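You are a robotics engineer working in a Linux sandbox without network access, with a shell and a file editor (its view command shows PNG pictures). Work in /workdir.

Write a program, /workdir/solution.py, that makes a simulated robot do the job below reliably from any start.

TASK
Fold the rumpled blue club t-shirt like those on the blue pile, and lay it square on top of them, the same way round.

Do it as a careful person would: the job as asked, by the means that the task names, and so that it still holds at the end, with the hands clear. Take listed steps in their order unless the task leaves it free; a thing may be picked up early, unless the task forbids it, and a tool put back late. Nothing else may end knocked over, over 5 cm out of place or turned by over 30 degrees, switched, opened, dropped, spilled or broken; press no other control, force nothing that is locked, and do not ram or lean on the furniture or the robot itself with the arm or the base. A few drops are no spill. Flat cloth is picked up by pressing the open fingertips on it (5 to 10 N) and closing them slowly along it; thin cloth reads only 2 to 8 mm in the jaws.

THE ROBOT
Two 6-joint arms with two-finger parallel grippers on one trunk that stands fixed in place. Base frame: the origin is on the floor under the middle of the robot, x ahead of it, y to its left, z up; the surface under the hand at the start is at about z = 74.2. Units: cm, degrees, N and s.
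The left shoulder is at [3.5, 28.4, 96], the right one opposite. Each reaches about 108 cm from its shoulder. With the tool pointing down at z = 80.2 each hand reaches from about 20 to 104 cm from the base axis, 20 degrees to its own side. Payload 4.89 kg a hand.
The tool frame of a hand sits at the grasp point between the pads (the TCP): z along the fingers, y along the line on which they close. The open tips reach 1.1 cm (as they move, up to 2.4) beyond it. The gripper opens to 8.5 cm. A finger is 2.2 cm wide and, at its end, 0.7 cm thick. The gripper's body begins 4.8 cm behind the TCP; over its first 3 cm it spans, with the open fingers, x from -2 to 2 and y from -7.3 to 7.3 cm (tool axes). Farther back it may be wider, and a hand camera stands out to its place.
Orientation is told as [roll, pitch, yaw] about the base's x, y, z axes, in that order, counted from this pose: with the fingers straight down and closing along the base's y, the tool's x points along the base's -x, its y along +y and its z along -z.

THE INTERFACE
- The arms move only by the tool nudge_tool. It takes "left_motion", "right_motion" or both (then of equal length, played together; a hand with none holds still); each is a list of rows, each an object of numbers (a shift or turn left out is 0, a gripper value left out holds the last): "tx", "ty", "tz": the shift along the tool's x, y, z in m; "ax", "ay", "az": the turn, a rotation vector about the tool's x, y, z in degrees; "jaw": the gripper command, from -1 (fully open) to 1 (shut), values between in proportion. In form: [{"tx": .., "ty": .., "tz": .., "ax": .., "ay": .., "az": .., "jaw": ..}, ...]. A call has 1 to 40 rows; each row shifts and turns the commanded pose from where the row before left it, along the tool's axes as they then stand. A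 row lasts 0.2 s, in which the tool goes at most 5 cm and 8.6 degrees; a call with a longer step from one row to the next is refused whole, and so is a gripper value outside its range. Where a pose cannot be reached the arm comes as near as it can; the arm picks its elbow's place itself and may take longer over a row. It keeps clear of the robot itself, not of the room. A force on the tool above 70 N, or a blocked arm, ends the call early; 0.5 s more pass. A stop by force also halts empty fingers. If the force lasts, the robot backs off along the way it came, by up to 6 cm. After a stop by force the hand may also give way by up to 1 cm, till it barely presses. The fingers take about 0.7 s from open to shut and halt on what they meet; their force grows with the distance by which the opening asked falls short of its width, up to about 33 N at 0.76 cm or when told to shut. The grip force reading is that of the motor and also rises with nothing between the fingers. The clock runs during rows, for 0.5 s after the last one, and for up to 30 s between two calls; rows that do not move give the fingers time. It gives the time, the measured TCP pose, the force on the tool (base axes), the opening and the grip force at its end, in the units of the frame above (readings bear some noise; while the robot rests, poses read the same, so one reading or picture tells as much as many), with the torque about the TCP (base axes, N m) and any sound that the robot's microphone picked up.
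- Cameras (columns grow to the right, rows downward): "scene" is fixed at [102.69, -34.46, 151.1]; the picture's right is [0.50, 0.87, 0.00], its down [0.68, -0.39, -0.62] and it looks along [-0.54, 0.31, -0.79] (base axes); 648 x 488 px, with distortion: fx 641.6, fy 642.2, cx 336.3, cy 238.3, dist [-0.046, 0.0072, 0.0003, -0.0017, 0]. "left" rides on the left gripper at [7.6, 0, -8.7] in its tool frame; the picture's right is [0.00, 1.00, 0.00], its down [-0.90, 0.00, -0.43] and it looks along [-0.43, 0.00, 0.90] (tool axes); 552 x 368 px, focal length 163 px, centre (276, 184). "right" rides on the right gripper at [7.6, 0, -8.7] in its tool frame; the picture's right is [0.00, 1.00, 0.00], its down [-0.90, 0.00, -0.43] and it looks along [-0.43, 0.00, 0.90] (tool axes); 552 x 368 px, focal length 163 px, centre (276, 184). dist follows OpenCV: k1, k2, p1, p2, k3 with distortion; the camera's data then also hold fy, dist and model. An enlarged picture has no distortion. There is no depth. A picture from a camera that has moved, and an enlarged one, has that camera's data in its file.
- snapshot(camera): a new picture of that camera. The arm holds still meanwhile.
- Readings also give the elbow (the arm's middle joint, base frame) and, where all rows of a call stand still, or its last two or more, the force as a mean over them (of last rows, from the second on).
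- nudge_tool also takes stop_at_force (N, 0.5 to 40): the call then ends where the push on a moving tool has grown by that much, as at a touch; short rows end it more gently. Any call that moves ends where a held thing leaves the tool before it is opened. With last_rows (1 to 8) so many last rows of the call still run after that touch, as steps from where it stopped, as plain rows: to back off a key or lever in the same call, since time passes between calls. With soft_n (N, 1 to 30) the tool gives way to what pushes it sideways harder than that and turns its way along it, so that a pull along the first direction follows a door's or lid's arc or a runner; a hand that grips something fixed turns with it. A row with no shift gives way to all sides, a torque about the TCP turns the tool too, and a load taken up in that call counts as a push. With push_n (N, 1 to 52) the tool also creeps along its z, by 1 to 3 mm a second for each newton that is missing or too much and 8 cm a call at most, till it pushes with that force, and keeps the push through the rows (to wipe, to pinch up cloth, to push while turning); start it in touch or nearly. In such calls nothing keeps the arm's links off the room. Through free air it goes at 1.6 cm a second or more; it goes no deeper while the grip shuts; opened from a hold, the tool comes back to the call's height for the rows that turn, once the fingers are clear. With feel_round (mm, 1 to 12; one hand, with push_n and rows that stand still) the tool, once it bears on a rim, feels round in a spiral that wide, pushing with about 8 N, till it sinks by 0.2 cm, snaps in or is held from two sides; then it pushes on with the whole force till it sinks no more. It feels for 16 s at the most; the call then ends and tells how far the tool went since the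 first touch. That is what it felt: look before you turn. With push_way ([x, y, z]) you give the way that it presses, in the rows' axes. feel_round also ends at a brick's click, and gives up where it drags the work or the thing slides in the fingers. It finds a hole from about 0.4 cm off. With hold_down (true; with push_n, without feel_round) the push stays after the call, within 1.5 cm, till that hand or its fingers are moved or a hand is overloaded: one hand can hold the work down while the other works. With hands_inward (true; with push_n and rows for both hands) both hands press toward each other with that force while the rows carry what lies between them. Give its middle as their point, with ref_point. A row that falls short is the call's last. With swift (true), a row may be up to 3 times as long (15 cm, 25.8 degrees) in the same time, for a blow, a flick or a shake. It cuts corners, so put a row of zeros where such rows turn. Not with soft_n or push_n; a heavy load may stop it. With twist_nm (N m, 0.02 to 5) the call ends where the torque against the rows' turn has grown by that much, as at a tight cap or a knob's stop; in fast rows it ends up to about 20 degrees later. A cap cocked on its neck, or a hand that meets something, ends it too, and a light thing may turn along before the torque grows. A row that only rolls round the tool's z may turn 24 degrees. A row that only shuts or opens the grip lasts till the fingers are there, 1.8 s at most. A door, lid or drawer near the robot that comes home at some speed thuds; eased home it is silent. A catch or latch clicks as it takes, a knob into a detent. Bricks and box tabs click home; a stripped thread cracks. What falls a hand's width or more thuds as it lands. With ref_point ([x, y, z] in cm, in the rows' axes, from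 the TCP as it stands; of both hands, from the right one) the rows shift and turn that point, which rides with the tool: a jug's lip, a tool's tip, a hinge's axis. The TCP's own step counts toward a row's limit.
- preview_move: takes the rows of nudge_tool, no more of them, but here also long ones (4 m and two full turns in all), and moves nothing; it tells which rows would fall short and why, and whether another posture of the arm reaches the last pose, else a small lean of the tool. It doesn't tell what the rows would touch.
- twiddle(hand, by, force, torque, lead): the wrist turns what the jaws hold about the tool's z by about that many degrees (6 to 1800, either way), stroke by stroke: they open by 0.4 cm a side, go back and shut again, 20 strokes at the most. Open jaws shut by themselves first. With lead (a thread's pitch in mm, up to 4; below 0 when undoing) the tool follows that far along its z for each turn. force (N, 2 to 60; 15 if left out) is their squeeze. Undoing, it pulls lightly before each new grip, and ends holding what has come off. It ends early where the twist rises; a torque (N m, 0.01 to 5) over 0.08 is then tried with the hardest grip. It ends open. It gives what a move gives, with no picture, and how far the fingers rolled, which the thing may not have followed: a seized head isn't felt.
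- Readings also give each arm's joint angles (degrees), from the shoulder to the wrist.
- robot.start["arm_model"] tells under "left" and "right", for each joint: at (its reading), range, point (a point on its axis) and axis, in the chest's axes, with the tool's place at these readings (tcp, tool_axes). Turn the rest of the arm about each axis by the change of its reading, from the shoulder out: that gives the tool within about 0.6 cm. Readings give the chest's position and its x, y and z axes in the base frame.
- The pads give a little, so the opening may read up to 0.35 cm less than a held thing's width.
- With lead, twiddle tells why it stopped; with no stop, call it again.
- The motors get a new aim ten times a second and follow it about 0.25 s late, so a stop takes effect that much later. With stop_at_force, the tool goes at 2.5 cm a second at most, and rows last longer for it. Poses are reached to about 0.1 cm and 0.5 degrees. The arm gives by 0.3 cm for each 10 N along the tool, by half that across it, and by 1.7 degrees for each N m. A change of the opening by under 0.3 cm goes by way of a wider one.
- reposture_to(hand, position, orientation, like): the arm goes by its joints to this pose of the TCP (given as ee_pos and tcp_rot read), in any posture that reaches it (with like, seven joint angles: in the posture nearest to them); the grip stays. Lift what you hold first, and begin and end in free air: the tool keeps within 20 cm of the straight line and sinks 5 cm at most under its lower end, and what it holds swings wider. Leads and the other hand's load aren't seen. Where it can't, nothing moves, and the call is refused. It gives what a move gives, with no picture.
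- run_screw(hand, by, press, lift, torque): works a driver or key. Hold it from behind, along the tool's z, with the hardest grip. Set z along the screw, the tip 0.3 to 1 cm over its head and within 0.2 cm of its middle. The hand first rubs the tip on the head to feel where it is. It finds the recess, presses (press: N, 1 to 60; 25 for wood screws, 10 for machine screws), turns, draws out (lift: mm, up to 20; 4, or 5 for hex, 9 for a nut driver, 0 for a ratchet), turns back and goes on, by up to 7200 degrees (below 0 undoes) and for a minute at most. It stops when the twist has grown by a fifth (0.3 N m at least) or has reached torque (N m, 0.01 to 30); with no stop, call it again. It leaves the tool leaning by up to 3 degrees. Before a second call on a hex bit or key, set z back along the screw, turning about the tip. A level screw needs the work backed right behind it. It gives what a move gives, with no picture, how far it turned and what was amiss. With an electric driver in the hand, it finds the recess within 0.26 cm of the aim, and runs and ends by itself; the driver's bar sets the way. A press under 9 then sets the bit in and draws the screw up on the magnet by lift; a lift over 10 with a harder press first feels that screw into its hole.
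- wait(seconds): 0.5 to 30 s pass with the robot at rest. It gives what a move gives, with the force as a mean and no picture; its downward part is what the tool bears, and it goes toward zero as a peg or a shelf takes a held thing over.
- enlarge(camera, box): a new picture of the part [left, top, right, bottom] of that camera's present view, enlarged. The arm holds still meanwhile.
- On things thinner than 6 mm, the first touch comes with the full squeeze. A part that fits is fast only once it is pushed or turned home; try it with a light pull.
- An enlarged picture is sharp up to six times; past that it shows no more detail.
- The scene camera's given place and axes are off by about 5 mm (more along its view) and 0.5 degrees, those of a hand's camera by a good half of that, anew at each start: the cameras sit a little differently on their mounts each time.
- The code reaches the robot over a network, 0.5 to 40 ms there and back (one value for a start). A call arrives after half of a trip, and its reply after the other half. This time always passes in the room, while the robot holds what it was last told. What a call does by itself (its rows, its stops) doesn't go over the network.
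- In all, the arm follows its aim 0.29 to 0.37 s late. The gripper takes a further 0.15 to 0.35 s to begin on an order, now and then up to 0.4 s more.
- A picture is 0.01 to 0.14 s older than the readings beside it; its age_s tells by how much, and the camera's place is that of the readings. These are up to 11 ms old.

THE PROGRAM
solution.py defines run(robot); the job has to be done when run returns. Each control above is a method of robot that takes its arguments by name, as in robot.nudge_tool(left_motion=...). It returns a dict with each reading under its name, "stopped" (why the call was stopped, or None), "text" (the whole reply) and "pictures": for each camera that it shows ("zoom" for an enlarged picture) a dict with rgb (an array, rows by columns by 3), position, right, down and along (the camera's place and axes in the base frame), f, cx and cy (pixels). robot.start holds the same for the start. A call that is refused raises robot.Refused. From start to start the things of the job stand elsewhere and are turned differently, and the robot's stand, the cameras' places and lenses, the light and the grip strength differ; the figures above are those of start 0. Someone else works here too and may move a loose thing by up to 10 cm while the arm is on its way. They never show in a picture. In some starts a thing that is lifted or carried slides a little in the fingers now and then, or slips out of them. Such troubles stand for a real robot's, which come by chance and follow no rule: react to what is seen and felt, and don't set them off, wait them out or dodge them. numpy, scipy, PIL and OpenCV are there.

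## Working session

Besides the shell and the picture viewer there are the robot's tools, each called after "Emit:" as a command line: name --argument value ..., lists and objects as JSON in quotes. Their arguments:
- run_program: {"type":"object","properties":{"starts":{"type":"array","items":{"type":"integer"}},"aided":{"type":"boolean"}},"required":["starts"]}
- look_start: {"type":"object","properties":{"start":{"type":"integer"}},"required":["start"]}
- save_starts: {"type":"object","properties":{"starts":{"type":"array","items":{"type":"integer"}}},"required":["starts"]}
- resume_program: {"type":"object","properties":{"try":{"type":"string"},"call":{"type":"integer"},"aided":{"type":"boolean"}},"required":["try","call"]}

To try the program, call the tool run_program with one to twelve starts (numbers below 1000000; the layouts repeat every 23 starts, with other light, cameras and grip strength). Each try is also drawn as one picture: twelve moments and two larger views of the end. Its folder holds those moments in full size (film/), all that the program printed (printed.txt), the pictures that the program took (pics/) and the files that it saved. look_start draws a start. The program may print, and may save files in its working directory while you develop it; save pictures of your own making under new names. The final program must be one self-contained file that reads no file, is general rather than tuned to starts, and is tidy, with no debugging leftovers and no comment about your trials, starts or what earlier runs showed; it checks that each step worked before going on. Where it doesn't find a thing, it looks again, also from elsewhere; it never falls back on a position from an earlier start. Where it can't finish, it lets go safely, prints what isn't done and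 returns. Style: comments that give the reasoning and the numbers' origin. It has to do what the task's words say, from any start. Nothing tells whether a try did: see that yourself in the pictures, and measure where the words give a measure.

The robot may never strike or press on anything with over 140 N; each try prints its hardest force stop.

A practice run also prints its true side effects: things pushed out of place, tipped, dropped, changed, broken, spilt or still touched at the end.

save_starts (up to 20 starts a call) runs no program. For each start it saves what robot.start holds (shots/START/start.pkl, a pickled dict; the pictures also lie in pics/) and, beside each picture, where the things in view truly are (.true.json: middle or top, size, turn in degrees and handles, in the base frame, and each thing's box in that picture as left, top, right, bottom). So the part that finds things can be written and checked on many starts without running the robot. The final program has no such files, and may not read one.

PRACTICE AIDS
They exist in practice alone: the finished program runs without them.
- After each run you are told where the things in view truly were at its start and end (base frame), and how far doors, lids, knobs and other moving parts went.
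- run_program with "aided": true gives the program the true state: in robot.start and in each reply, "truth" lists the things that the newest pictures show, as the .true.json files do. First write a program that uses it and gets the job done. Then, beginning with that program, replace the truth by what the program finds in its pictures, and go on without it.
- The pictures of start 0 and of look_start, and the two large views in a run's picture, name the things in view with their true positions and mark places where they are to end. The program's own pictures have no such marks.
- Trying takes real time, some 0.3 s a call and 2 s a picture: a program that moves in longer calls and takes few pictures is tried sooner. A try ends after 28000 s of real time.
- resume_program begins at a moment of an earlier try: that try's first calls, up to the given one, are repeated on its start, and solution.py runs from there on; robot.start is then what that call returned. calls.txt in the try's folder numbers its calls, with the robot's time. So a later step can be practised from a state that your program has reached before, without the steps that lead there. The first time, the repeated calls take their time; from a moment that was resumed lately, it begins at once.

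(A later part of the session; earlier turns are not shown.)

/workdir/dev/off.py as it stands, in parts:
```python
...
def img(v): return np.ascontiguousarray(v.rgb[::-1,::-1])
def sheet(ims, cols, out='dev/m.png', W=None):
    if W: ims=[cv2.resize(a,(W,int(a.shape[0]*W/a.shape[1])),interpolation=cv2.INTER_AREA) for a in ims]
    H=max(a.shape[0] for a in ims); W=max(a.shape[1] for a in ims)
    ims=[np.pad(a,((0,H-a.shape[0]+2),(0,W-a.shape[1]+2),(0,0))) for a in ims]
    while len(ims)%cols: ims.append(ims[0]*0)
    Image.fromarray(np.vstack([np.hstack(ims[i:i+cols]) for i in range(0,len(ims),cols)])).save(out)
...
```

View /workdir/runs/009_start12/film.png

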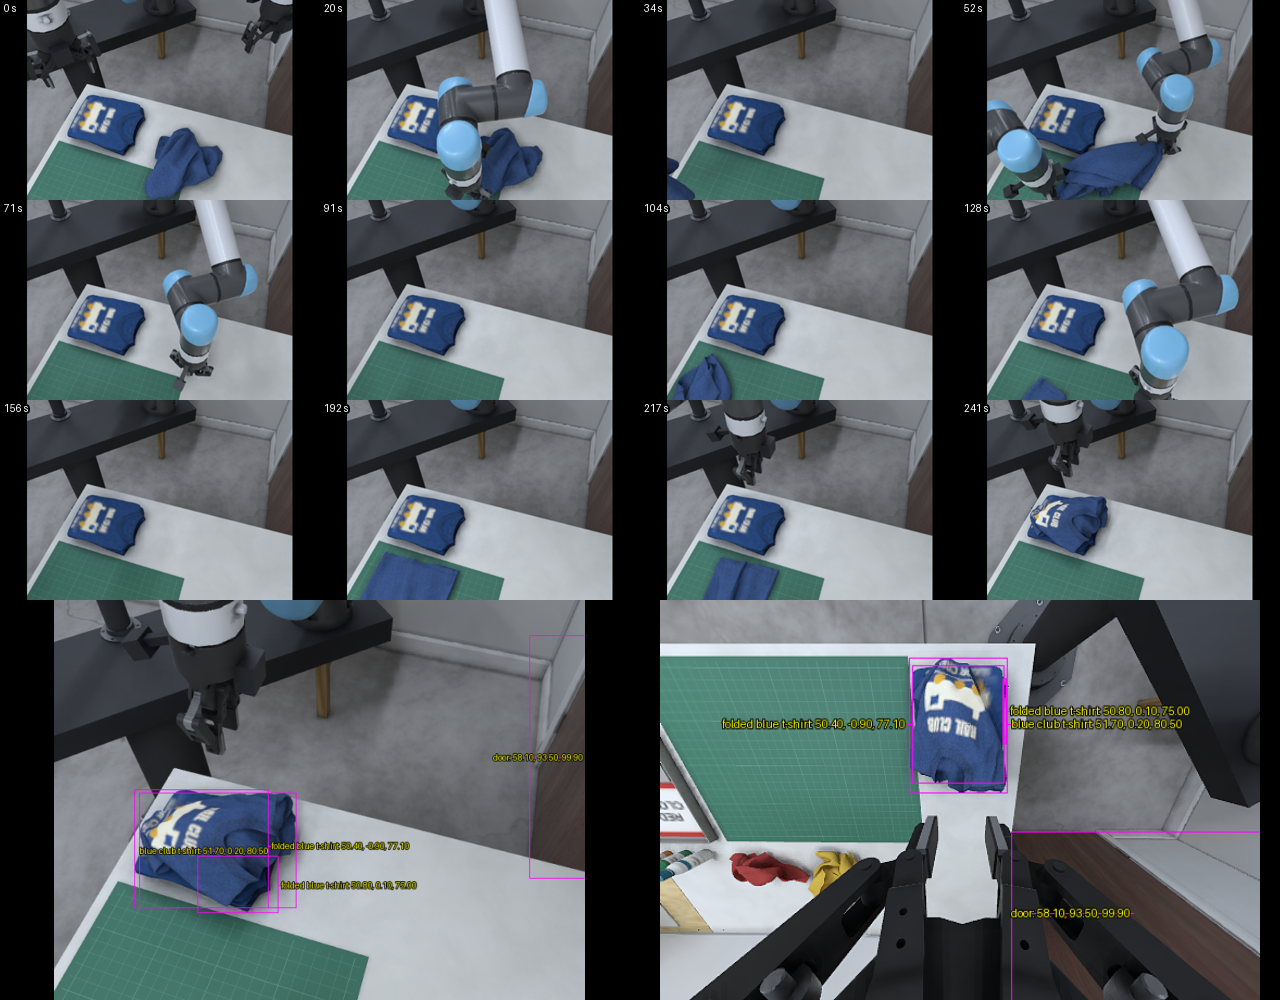

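```bash
cd /workdir && cat > dev/last.py <<'E'
# last.py RUN N W starts : the last N state pictures (+ final view) per start
import sys, glob, re, numpy as np, cv2
run, N, W = sys.argv[1], int(sys.argv[2]), int(sys.argv[3])
rows=[]
for s in sys.argv[4:]:
    d=f'runs/{run}_start{s}'
    fs=sorted(glob.glob(d+'/s[0-9]*.png')); vs=sorted(glob.glob(d+'/v[0-9]*.png'))
    if vs and (not fs or vs[-1][-6:]>fs[-1][-6:]): fs.append(vs[-1])
    r=[]
    for f in fs[-N:]:
        im=cv2.imread(f); k=min(W/im.shape[1], W*0.9/im.shape[0]); im=cv2.resize(im,None,fx=k,fy=k,interpolation=cv2.INTER_AREA)
        im=np.pad(im,((0,int(W*.9)+2-im.shape[0]),(0,W+2-im.shape[1]),(0,0)))
        lab=s+' '+f.split('/')[-1][:-4]
        cv2.putText(im,lab,(4,14),0,0.45,(0,0,0),3);cv2.putText(im,lab,(4,14),0,0.45,(255,255,255),1); r.append(im)
    while len(r)<N: r.append(r[0]*0)
    rows.append(np.hstack(r))
cv2.imwrite('dev/m.png',np.vstack(rows))
E
python3 dev/last.py 009 5 360 12 1 14 3 && cp dev/m.png dev/m1.png && python3 dev/last.py 009 6 310 0 10 11 19 5 && cp dev/m.png dev/m2.png
```

```text
(no output)
```

View /workdir/dev/m1.png

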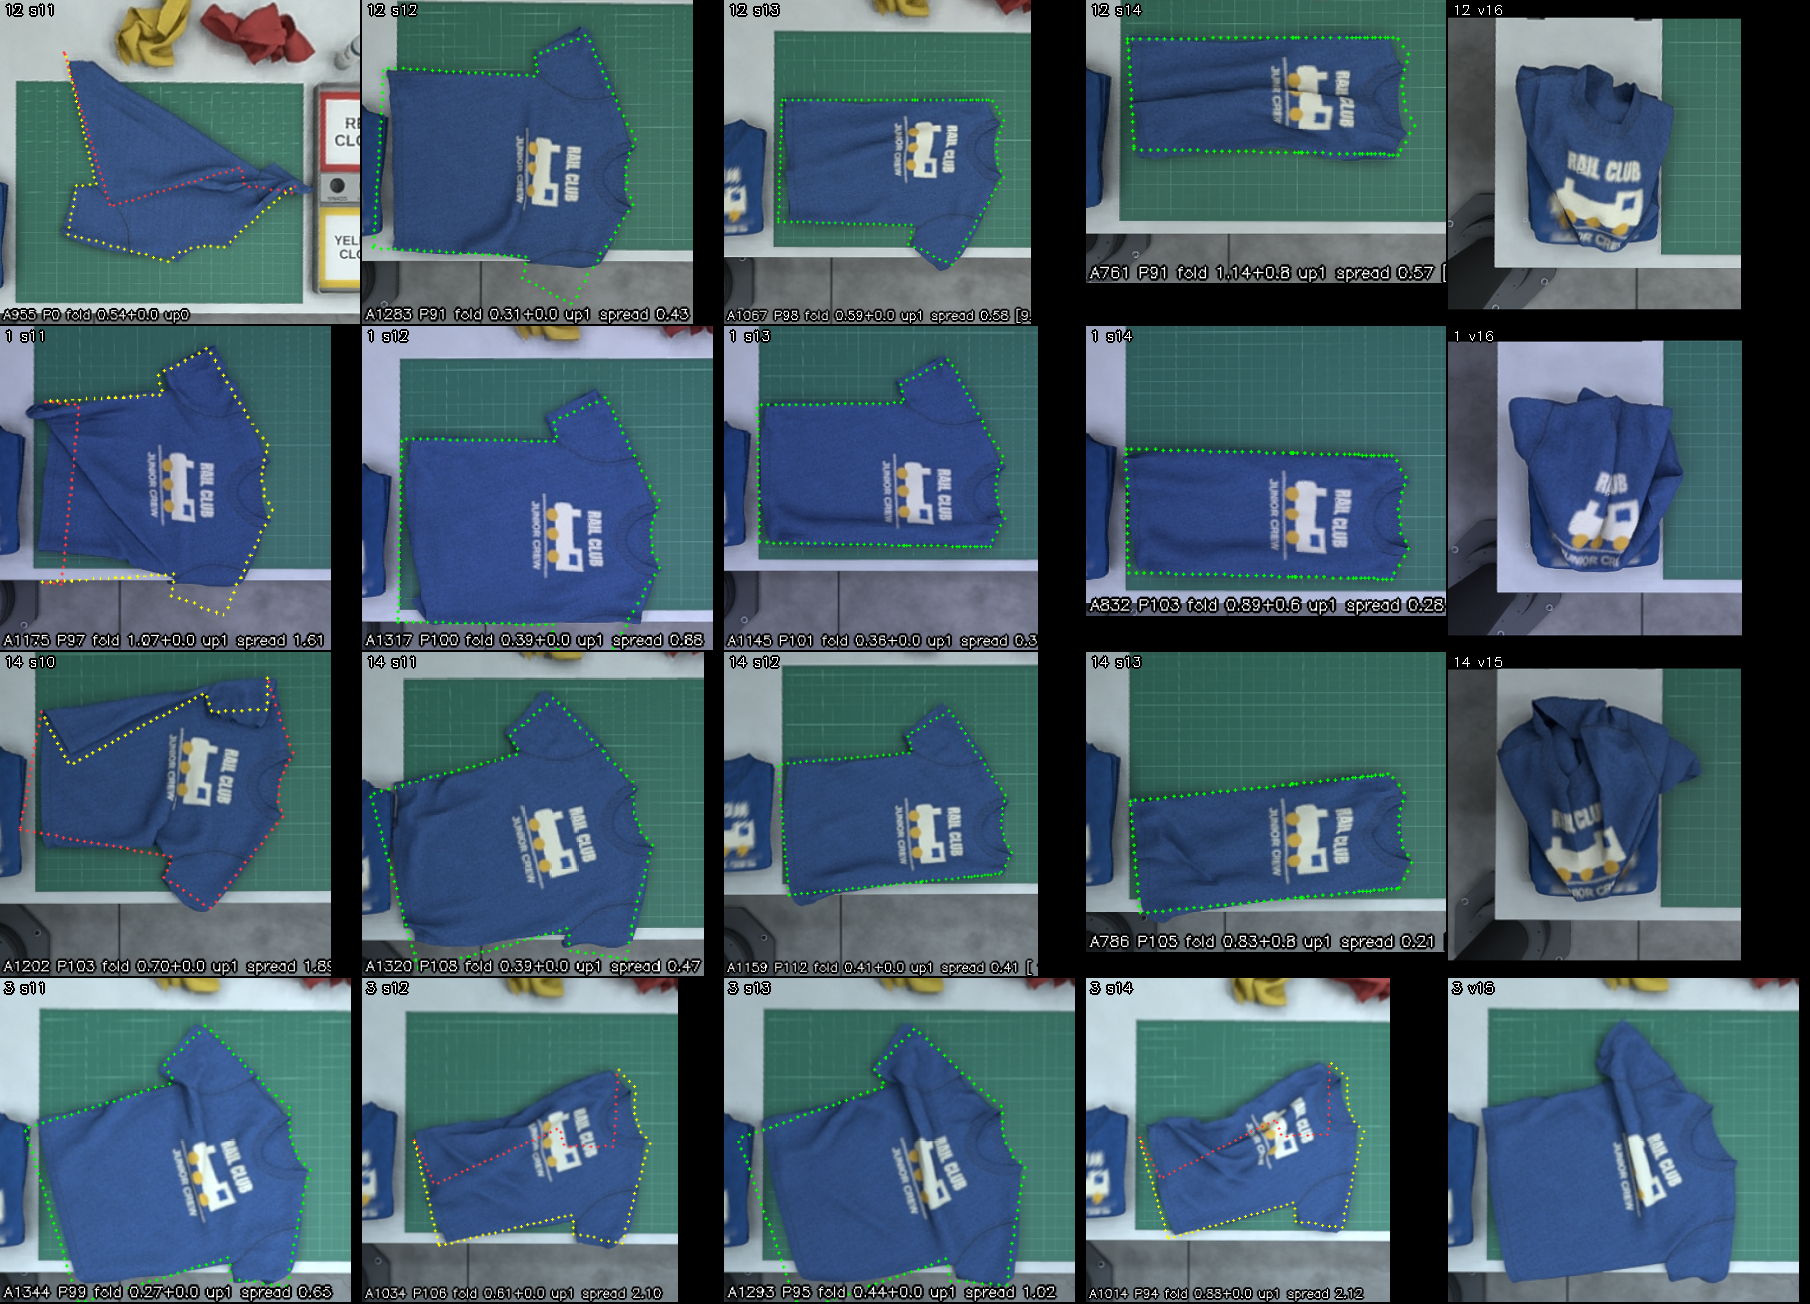

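View /workdir/dev/m2.png

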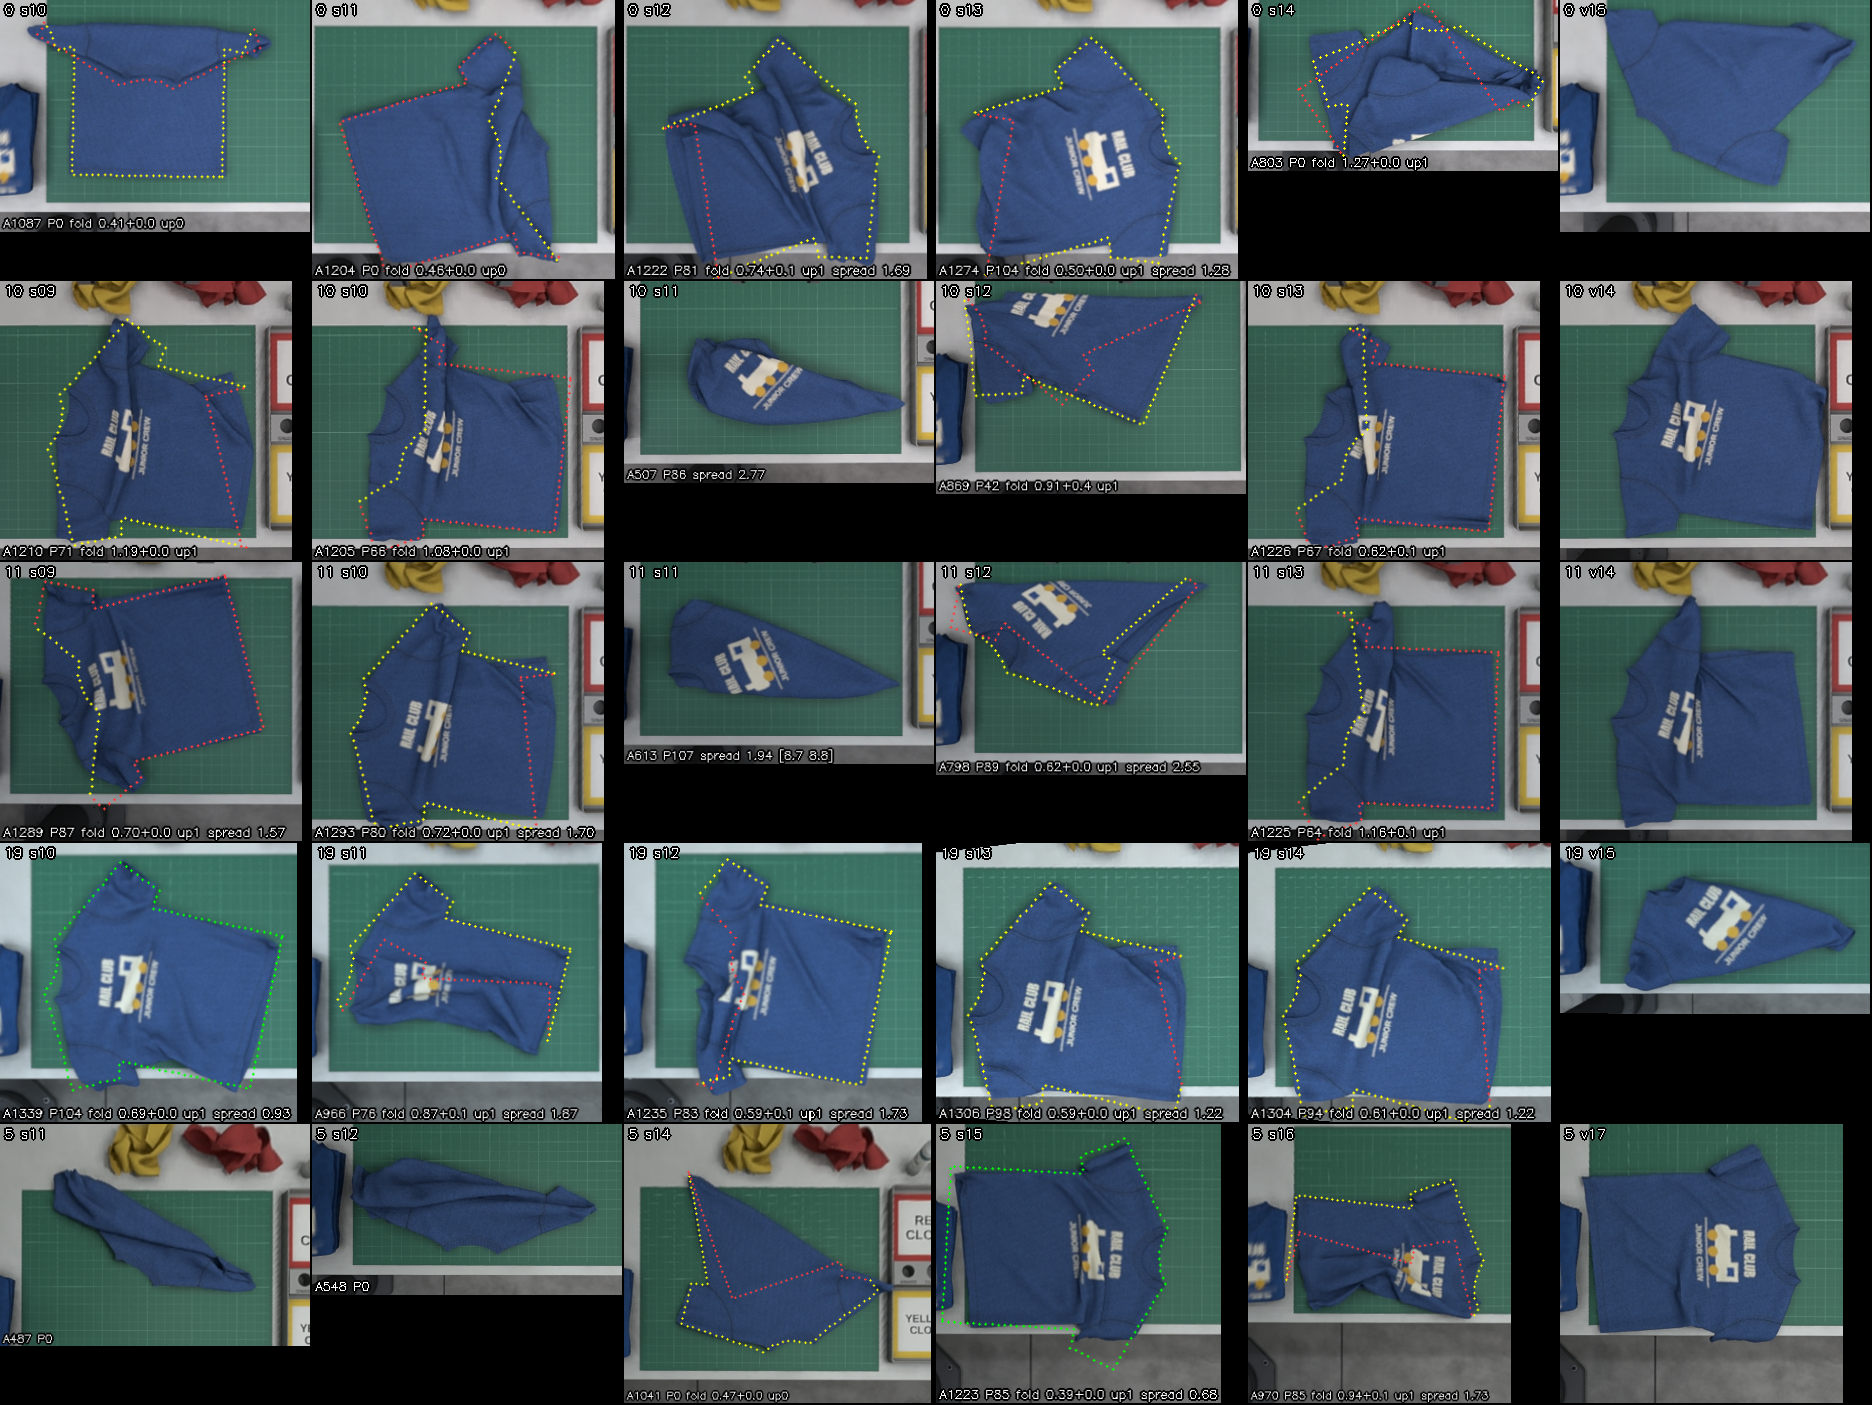

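```bash
cd /workdir && for s in 7 18 23; do echo "=== $s"; tail -n 12 runs/009_start$s/log.txt | cut -c1-330; tail -n 4 runs/009_start$s/calls.txt | cut -c1-300; done; ls runs/009_start7 runs/009_start7/pics | head -40
```

```text
=== 7
lay [2.0, -37.5] -165.0
STEP flank
   [  83.3 real   587] n=21   | l [14.0, -18.4, 80.8, -35.8, 0.1, 0.3] err 0.4 F [-0.2, -0.2, 0.3] w3.0 g0.1 | r [38.0, -35.9, 81.2, -36.1, 0.1, 0.1] err 0.0 F [-0.7, -0.6, -0.2] w2.99 g0.0
   [  84.8 real   599] n=4   | l [14.0, -18.5, 74.3, -39.8, -0.2, -0.1] err 0.1 F [0.3, -0.4, 1.8] w3.0 g0.0 | r [38.0, -35.8, 74.5, -39.6, 0.1, 0.2] err 0.3 F [-1.1, 0.5, 5.6] w3.02 g0.5
   [  92.9 real   710] n=8   | l [14.0, -18.5, 76.5, -36.2, 0.1, 0.0] err 0.1 F [0.2, -0.2, 1.7] w0.33 g40.8 | r [37.9, -35.9, 76.7, -36.0, 0.0, 0.0] err 0.1 F [-0.5, 1.5, -0.1] w0.39 g39.7
   [  97.2 real   759] n=16   | l [39.9, -11.9, 118.2, -75.0, 18.0, -19.8] err 0.3 F [-0.8, -0.6, -0.8] w0.33 g41.0 | r [47.4, -40.5, 118.0, -74.7, -0.1, -0.0] err 0.2 F [-1.1, -0.3, 1.2] w0.34 g38.7
   [  99.3 real   783] n=2 {'stop_at_force': 3} stopped in row 2 (right hand): the force on the tool changed by as much as was asked; the  | l [39.2, -9.4, 118.2, -75.2, 14.3, -15.6] err 1.6 F [0.3, -3.0, -0.5] w0.33 g40.5 | r [48.1, -43.1, 118.2, -74.7, -0.2, 0.4] err 1.5 F [-1.2, 2.7, -0.5] w0.34 g39.2
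   [ 100.2 real   793] n=1   | l [39.3, -9.9, 118.2, -75.1, 14.4, -15.1] err 0.1 F [0.6, -1.5, -1.0] w0.33 g41.0 | r [48.0, -42.7, 118.3, -74.6, 0.1, -0.2] err 0.1 F [-0.1, 1.6, 0.3] w0.34 g39.4
span 33.9
   [ 103.7 real   836] n=15   | l [3.1, -19.8, 78.3, -74.8, 0.5, 0.2] err 6.3 F [-0.1, -2.0, -0.2] w0.33 g40.7 | r [10.8, -52.8, 78.1, -74.6, 0.3, -0.2] err 5.2 F [-0.5, 1.7, -0.5] w0.34 g39.3
MISHAP fell short
   [ 105.4 real   850] n=4  stopped in row 3 (left hand): the arm was blocked (arm near the other arm); the commanded  | l [3.1, -19.8, 78.4, -74.8, 0.4, -0.2] err 7.9 F [0.2, -0.7, -0.7] w3.53 g0.1 | r [10.8, -52.8, 78.2, -74.6, 0.2, -0.3] err 7.9 F [0.2, -0.1, 0.2] w3.48 g0.0
33 99.3 s nudge_tool
34 100.2 s nudge_tool
35 103.7 s nudge_tool
36 105.4 s nudge_tool
=== 18
   [ 168.9 real  1169] n=21   | l [19.7, -9.5, 80.9, -130.4, -0.2, 0.3] err 0.4 F [-0.0, 0.3, -0.2] w2.97 g0.0 | r [5.3, -25.6, 81.2, 9.7, -11.9, -1.5] err 0.4 F [0.4, -0.3, -1.5] w2.97 g0.1
   [ 170.2 real  1174] n=3   | l [19.8, -9.4, 74.7, -129.9, 0.2, 0.1] err 0.2 F [-0.3, -0.3, 0.5] w2.97 g0.1 | r [5.6, -25.8, 75.0, 9.8, -11.9, -2.1] err 0.1 F [-0.5, 0.2, 0.7] w3.01 g0.0
   [ 173.8 real  1223] n=5 {'push_n': 7.0}  | l [19.8, -9.7, 74.4, -130.2, 0.4, -0.2] err 0.5 F [1.3, 0.2, 6.7] w0.4 g25.7 | r [5.5, -26.1, 74.7, 9.6, -11.5, -2.1] err 0.4 F [-0.2, -1.3, 7.7] w0.41 g25.7
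   [ 174.9 real  1236] n=2   | l [19.6, -9.5, 76.2, -130.2, -0.2, 0.1] err 0.5 F [-0.3, 0.2, 0.6] w0.38 g26.0 | r [5.4, -25.9, 76.7, 10.2, -11.9, -1.9] err 0.3 F [0.3, 0.0, -0.2] w0.41 g26.2
   [ 179.2 real  1283] n=17   | l [40.7, -14.2, 118.3, -74.2, 19.9, -22.3] err 0.2 F [0.5, -0.3, 0.5] w0.38 g25.2 | r [46.3, -35.2, 118.4, 66.2, 0.1, 0.1] err 0.2 F [0.7, 0.0, -0.9] w0.31 g25.9
   [ 181.0 real  1299] n=2 {'stop_at_force': 3} stopped in row 1 (right hand): the force on the tool changed by as much as was asked; the  | l [40.2, -12.6, 118.3, -74.4, 18.2, -20.2] err 6.4 F [0.8, -3.3, 0.3] w0.38 g25.7 | r [46.8, -36.9, 118.3, 66.3, 0.1, 0.2] err 6.4 F [-0.6, 2.6, 0.1] w0.31 g26.1
   [ 181.8 real  1305] n=1   | l [40.4, -13.0, 118.2, -74.4, 18.2, -20.2] err 0.1 F [0.2, -1.3, -0.5] w0.38 g25.3 | r [46.6, -36.5, 118.3, 66.2, -0.1, -0.3] err 0.1 F [-0.8, 1.8, -0.4] w0.31 g25.9
span 24.3
   [ 185.3 real  1354] n=15   | l [4.1, -23.3, 78.0, -74.0, 0.3, 0.2] err 5.3 F [-0.9, -0.0, -0.4] w0.38 g25.9 | r [9.3, -46.8, 77.8, 66.2, 0.1, 0.2] err 4.4 F [-0.0, 0.9, -0.5] w0.31 g25.8
MISHAP fell short
   [ 187.4 real  1367] n=4   | l [4.2, -23.3, 86.0, -74.0, 0.2, 0.2] err 0.2 F [-0.6, -1.1, 0.3] w3.55 g0.1 | r [9.4, -47.0, 85.9, 66.2, 0.1, 0.1] err 0.2 F [0.4, -0.6, 0.8] w3.53 g0.1
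   [ 188.3 real  1368] n=20   | l [4.3, -22.6, 86.3, -73.5, 0.2, 0.2] err 93.1 F [-0.0, 1.0, 0.4] w3.55 g0.1 | r [10.3, -46.2, 87.8, 63.0, -0.3, -0.3] err 42.9 F [-0.7, -0.8, -0.3] w3.53 g0.1
68 181.8 s nudge_tool
69 185.3 s nudge_tool
70 187.4 s nudge_tool
71 188.3 s nudge_tool
=== 23
lay [35.0, -16.5] 15.0
STEP flank
   [ 126.8 real   871] n=21   | l [38.3, 0.1, 81.3, 20.7, 6.1, -5.9] err 0.2 F [-0.1, -0.6, -0.1] w3.07 g0.1 | r [9.9, -10.2, 81.5, 20.2, -0.4, 0.0] err 0.4 F [-0.1, -0.1, 0.0] w2.99 g0.1
   [ 128.3 real   878] n=4   | l [38.3, 0.3, 74.7, 16.8, 11.5, 4.1] err 0.3 F [-0.1, -0.7, 2.6] w3.07 g0.3 | r [9.8, -10.6, 74.3, 16.7, 0.3, -0.2] err 0.1 F [0.3, -0.1, 5.2] w3.02 g0.4
   [ 131.3 real   917] n=4   | l [38.2, 0.2, 77.0, 20.7, 11.5, 4.3] err 0.1 F [-0.2, 0.1, -0.4] w0.36 g39.6 | r [9.7, -10.6, 76.4, 20.5, 0.4, -0.3] err 0.3 F [-0.1, -0.1, -0.1] w0.34 g39.9
   [ 135.9 real   978] n=19   | l [-9.8, -12.2, 117.7, 96.4, 2.2, -8.5] err 1.1 F [0.6, 0.0, -1.1] w0.33 g39.8 | r [-2.5, -42.5, 118.1, 104.9, -0.1, 0.3] err 0.2 F [0.9, 0.4, 0.0] w0.34 g39.4
   [ 138.2 real   997] n=2 {'stop_at_force': 3} stopped in row 2 (right hand): the force on the tool changed by as much as was asked; the  | l [-10.5, -9.2, 117.9, 96.6, 0.2, -0.6] err 0.4 F [1.5, -2.8, -0.7] w0.33 g40.1 | r [-1.7, -45.6, 117.7, 104.8, -0.4, 0.2] err 0.2 F [-0.1, 3.6, 0.4] w0.34 g40.1
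   [ 139.0 real  1004] n=1   | l [-10.4, -9.8, 117.9, 96.6, 0.8, -2.6] err 0.1 F [0.7, -3.4, -0.9] w0.33 g39.8 | r [-1.8, -45.2, 118.0, 104.7, -0.2, -0.1] err 0.1 F [-0.1, 2.2, -0.1] w0.34 g40.1
span 36.5
   [ 139.9 real  1014] n=15   | l [-10.3, -9.7, 117.2, 97.0, 0.3, -1.9] err 59.2 F [0.9, -2.8, 0.2] w0.33 g40.0 | r [-0.7, -45.0, 114.3, 106.3, 0.4, 0.1] err 57.2 F [-0.1, 2.2, 0.0] w0.34 g39.8
MISHAP fell short
   [ 141.5 real  1042] n=4  stopped in row 4 (left hand): the arm was blocked (arm near the other arm); the commanded  | l [-10.3, -9.7, 117.7, 97.0, 0.7, -2.6] err 7.5 F [0.0, -0.4, 0.4] w3.5 g0.1 | r [-0.7, -45.0, 114.8, 106.3, 0.4, 0.2] err 7.5 F [1.0, -1.2, -1.3] w3.5 g0.0
53 138.2 s nudge_tool
54 139.0 s nudge_tool
55 139.9 s nudge_tool
56 141.5 s nudge_tool
runs/009_start7:
calls.txt
film
film.png
log.txt
pics
printed.txt
s05.png
s06.png
s07.png
solution.py
v01.pkl
v01.png
v02.pkl
v02.png
v03.pkl
v03.png
v04.pkl
v04.png
v05.pkl
v05.png
v06.pkl
v06.png
v07.pkl
v07.png

runs/009_start7/pics:
000_left.json
000_left.png
000_right.json
000_right.png
000_scene.json
000_scene.png
002_zoom.json
002_zoom.png
005_zoom.json
005_zoom.png
007_zoom.json
007_zoom.png
010_zoom.json
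```

```bash
cd /workdir && grep -n -A14 'STATE 12' runs/009_start12/log.txt | cut -c1-260;  grep -n -A40 'STATE 13' runs/009_start1/log.txt | cut -c1-260; python3 dev/last.py 009 6 310 18 7 23 && cp dev/m.png dev/m1.png
```

```text
88:STATE 12 A1283 P91 fold 0.31+0.0 up1 spread 0.43 
89-  tuck 1 [6.0, -3.0, 3.0] 1.1 0.5
90-  tuck -1 [5.0, -3.0, 0.0] 7.1 0.3
91-STEP tuck
92-   [ 172.0 real  1176] n=17   | l [24.5, -1.4, 80.7, -93.6, 0.0, 0.4] err 0.9 F [0.1, -0.1, -0.4] w2.66 g0.0 | r [22.3, -36.5, 81.3, -93.3, -0.2, -0.1] err 0.2 F [0.6, -0.9, -1.4] w2.58 g0.1
93-   [ 173.5 real  1182] n=4   | l [24.3, -2.3, 74.8, -93.0, 0.1, -0.0] err 0.2 F [-0.4, -0.1, 0.6] w2.66 g0.1 | r [22.4, -36.8, 74.8, -93.2, -0.1, -0.1] err 0.1 F [1.0, -0.6, -0.1] w2.58 g0.1
94-   [ 179.9 real  1242] n=5 {'push_n': 7.0}  | l [24.5, -2.2, 74.4, -93.4, 0.1, -0.2] err 0.4 F [0.4, -0.4, 8.1] w0.22 g40.5 | r [22.4, -36.7, 74.4, -93.2, 0.2, 0.2] err 0.4 F [-0.6, -1.0, 7.2] w0.31 g5.0
95-   [ 181.7 real  1257] n=2   | l [24.3, -2.1, 76.4, -93.4, -0.2, 0.4] err 0.3 F [0.6, -0.7, 1.1] w0.22 g40.9 | r [22.3, -36.6, 76.3, -93.2, 0.1, 0.4] err 0.4 F [0.6, 0.1, -0.4] w0.19 g40.8
96-   [ 185.6 real  1290] n=16   | l [28.5, -5.4, 75.5, -90.3, -0.0, -0.2] err 0.1 F [-0.4, 0.3, 0.2] w0.22 g41.0 | r [28.3, -40.1, 75.3, -90.3, 2.3, -1.9] err 0.2 F [0.6, 0.3, -0.3] w0.19 g40.8
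97-   [ 187.7 real  1304] n=4   | l [29.9, -5.4, 83.3, -90.3, -0.0, -0.2] err 0.2 F [0.6, 0.1, -0.6] w3.52 g0.1 | r [29.6, -40.2, 83.2, -90.3, 4.9, -3.3] err 0.3 F [-0.4, -0.4, -1.1] w3.53 g0.0
98-   [ 191.8 real  1306] n=17   | l [45.0, 58.3, 108.0, -45.0, -0.0, -0.3] err 0.4 F [-0.1, -0.3, 0.6] w3.52 g0.1 | r [14.3, -14.3, 128.9, -0.3, 3.5, -0.1] err 0.6 F [-0.3, -0.1, -0.7] w3.53 g0.1
99-view 13 eye [6.0, -14.2, 139.4]
100-STATE 13 A1067 P98 fold 0.59+0.0 up1 spread 0.58 [9.8 8.5]
101-  tuck -1 [0.0, 0.0, 0.0] 0.0 0.3
102-STEP tuck
113:STATE 13 A1145 P101 fold 0.36+0.0 up1 spread 0.37 [10.5  8.9]
114-  tuck 1 [0.0, 0.0, 0.0] 0.0 0.4
115-STEP tuck
116-   [ 226.3 real  1527] n=17   | l [21.5, -1.9, 81.0, -91.0, -0.2, 0.1] err 0.4 F [-0.4, -0.7, -0.4] w2.66 g0.0 | r [20.6, -39.6, 81.1, -90.8, -0.2, 0.0] err 0.1 F [-0.1, 0.0, -0.4] w2.61 g0.0
117-   [ 227.8 real  1532] n=4   | l [21.4, -2.2, 74.4, -95.0, -0.1, -0.1] err 0.2 F [-1.1, -1.3, 3.9] w2.66 g0.7 | r [20.6, -39.5, 74.4, -95.1, 0.1, 0.1] err 0.1 F [0.2, 0.1, 2.7] w2.61 g0.2
118-   [ 235.3 real  1593] n=8   | l [21.4, -2.3, 76.6, -90.8, 0.0, 0.2] err 0.2 F [0.4, -0.6, 0.4] w0.24 g39.5 | r [20.7, -39.5, 76.6, -91.2, 0.2, -0.1] err 0.1 F [0.1, 0.4, -0.3] w0.32 g16.8
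119-   [ 238.7 real  1620] n=13   | l [20.7, -2.3, 75.6, -90.8, 0.0, 0.0] err 0.2 F [-0.4, 0.1, 0.4] w0.24 g40.0 | r [20.0, -39.5, 75.4, -91.3, -0.2, 0.3] err 0.0 F [-0.1, 0.1, 0.0] w0.32 g17.5
120-   [ 240.8 real  1631] n=4   | l [22.0, -2.3, 83.6, -90.8, 0.1, -0.0] err 0.2 F [-0.6, 0.2, -0.4] w3.57 g0.0 | r [21.5, -39.5, 83.5, -91.3, -0.1, 0.3] err 0.2 F [-0.3, 0.4, 0.0] w3.54 g0.1
121-   [ 245.0 real  1633] n=17   | l [45.4, 59.5, 107.6, -45.5, -0.1, -0.5] err 0.5 F [0.6, 0.5, -0.2] w3.57 g0.1 | r [23.4, -20.4, 109.0, 0.1, -1.1, -0.4] err 0.2 F [0.6, 0.3, 0.2] w3.54 g0.0
122-view 14 eye [16.0, -20.3, 120.2]
123-STATE 14 A832 P103 fold 0.89+0.6 up1 spread 0.28 [ 9.1 10.9] [10.2  8.4]
124-   [ 247.6 real  1635] n=8   | l [45.1, 59.5, 108.1, -45.0, 0.1, 0.5] err 0.1 F [0.8, 0.1, 0.0] w3.57 g0.2 | r [20.2, 10.5, 101.5, 0.0, -4.1, 0.2] err 0.1 F [-0.1, -0.1, -0.1] w3.54 g0.0
125-view 15 eye [13.3, 10.5, 113.0]
126-pile [13.3, 10.4] 1.8 0.7
127-STEP stack
128-   [ 250.2 real  1637] n=9   | l [45.0, 59.4, 108.1, -45.0, -0.1, -0.3] err 0.1 F [-0.4, -0.1, 0.9] w3.57 g0.1 | r [11.7, -21.7, 81.4, 0.5, -0.4, 0.3] err 0.3 F [-0.3, 1.0, 0.8] w3.54 g0.0
129-   [ 251.8 real  1641] n=4   | r [11.8, -21.6, 74.3, -2.9, 0.2, -0.0] err 0.2 F [-0.7, 0.0, 2.5] w3.54 g1.0
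130-   [ 259.6 real  1683] n=8   | r [11.9, -21.6, 76.5, 1.0, 0.4, -0.1] err 0.2 F [-0.1, -0.2, -0.5] w0.24 g39.7
131-   [ 263.9 real  1707] n=18   | r [27.8, 10.9, 104.1, 91.6, -0.2, -0.1] err 0.2 F [0.1, 0.3, -0.9] w0.24 g40.0
132-   [ 266.5 real  1728] n=9   | r [3.1, 10.0, 79.4, 91.9, 0.2, 0.0] err 0.3 F [-0.4, -0.1, 0.8] w0.24 g40.6
133-   [ 268.5 real  1737] n=4   | r [1.6, 9.9, 87.1, 91.9, 0.3, 0.0] err 0.3 F [-0.5, -0.9, 0.4] w3.52 g0.0
134-   [ 271.6 real  1739] n=12   | l [45.0, 59.4, 107.9, -45.5, -0.4, 0.2] err 0.1 F [0.3, -0.4, 0.0] w3.57 g0.1 | r [20.1, 10.3, 105.1, -0.1, -4.0, -0.2] err 0.3 F [0.8, -0.6, -0.5] w3.52 g0.2
135-view 16 eye [13.2, 10.3, 116.7]
```

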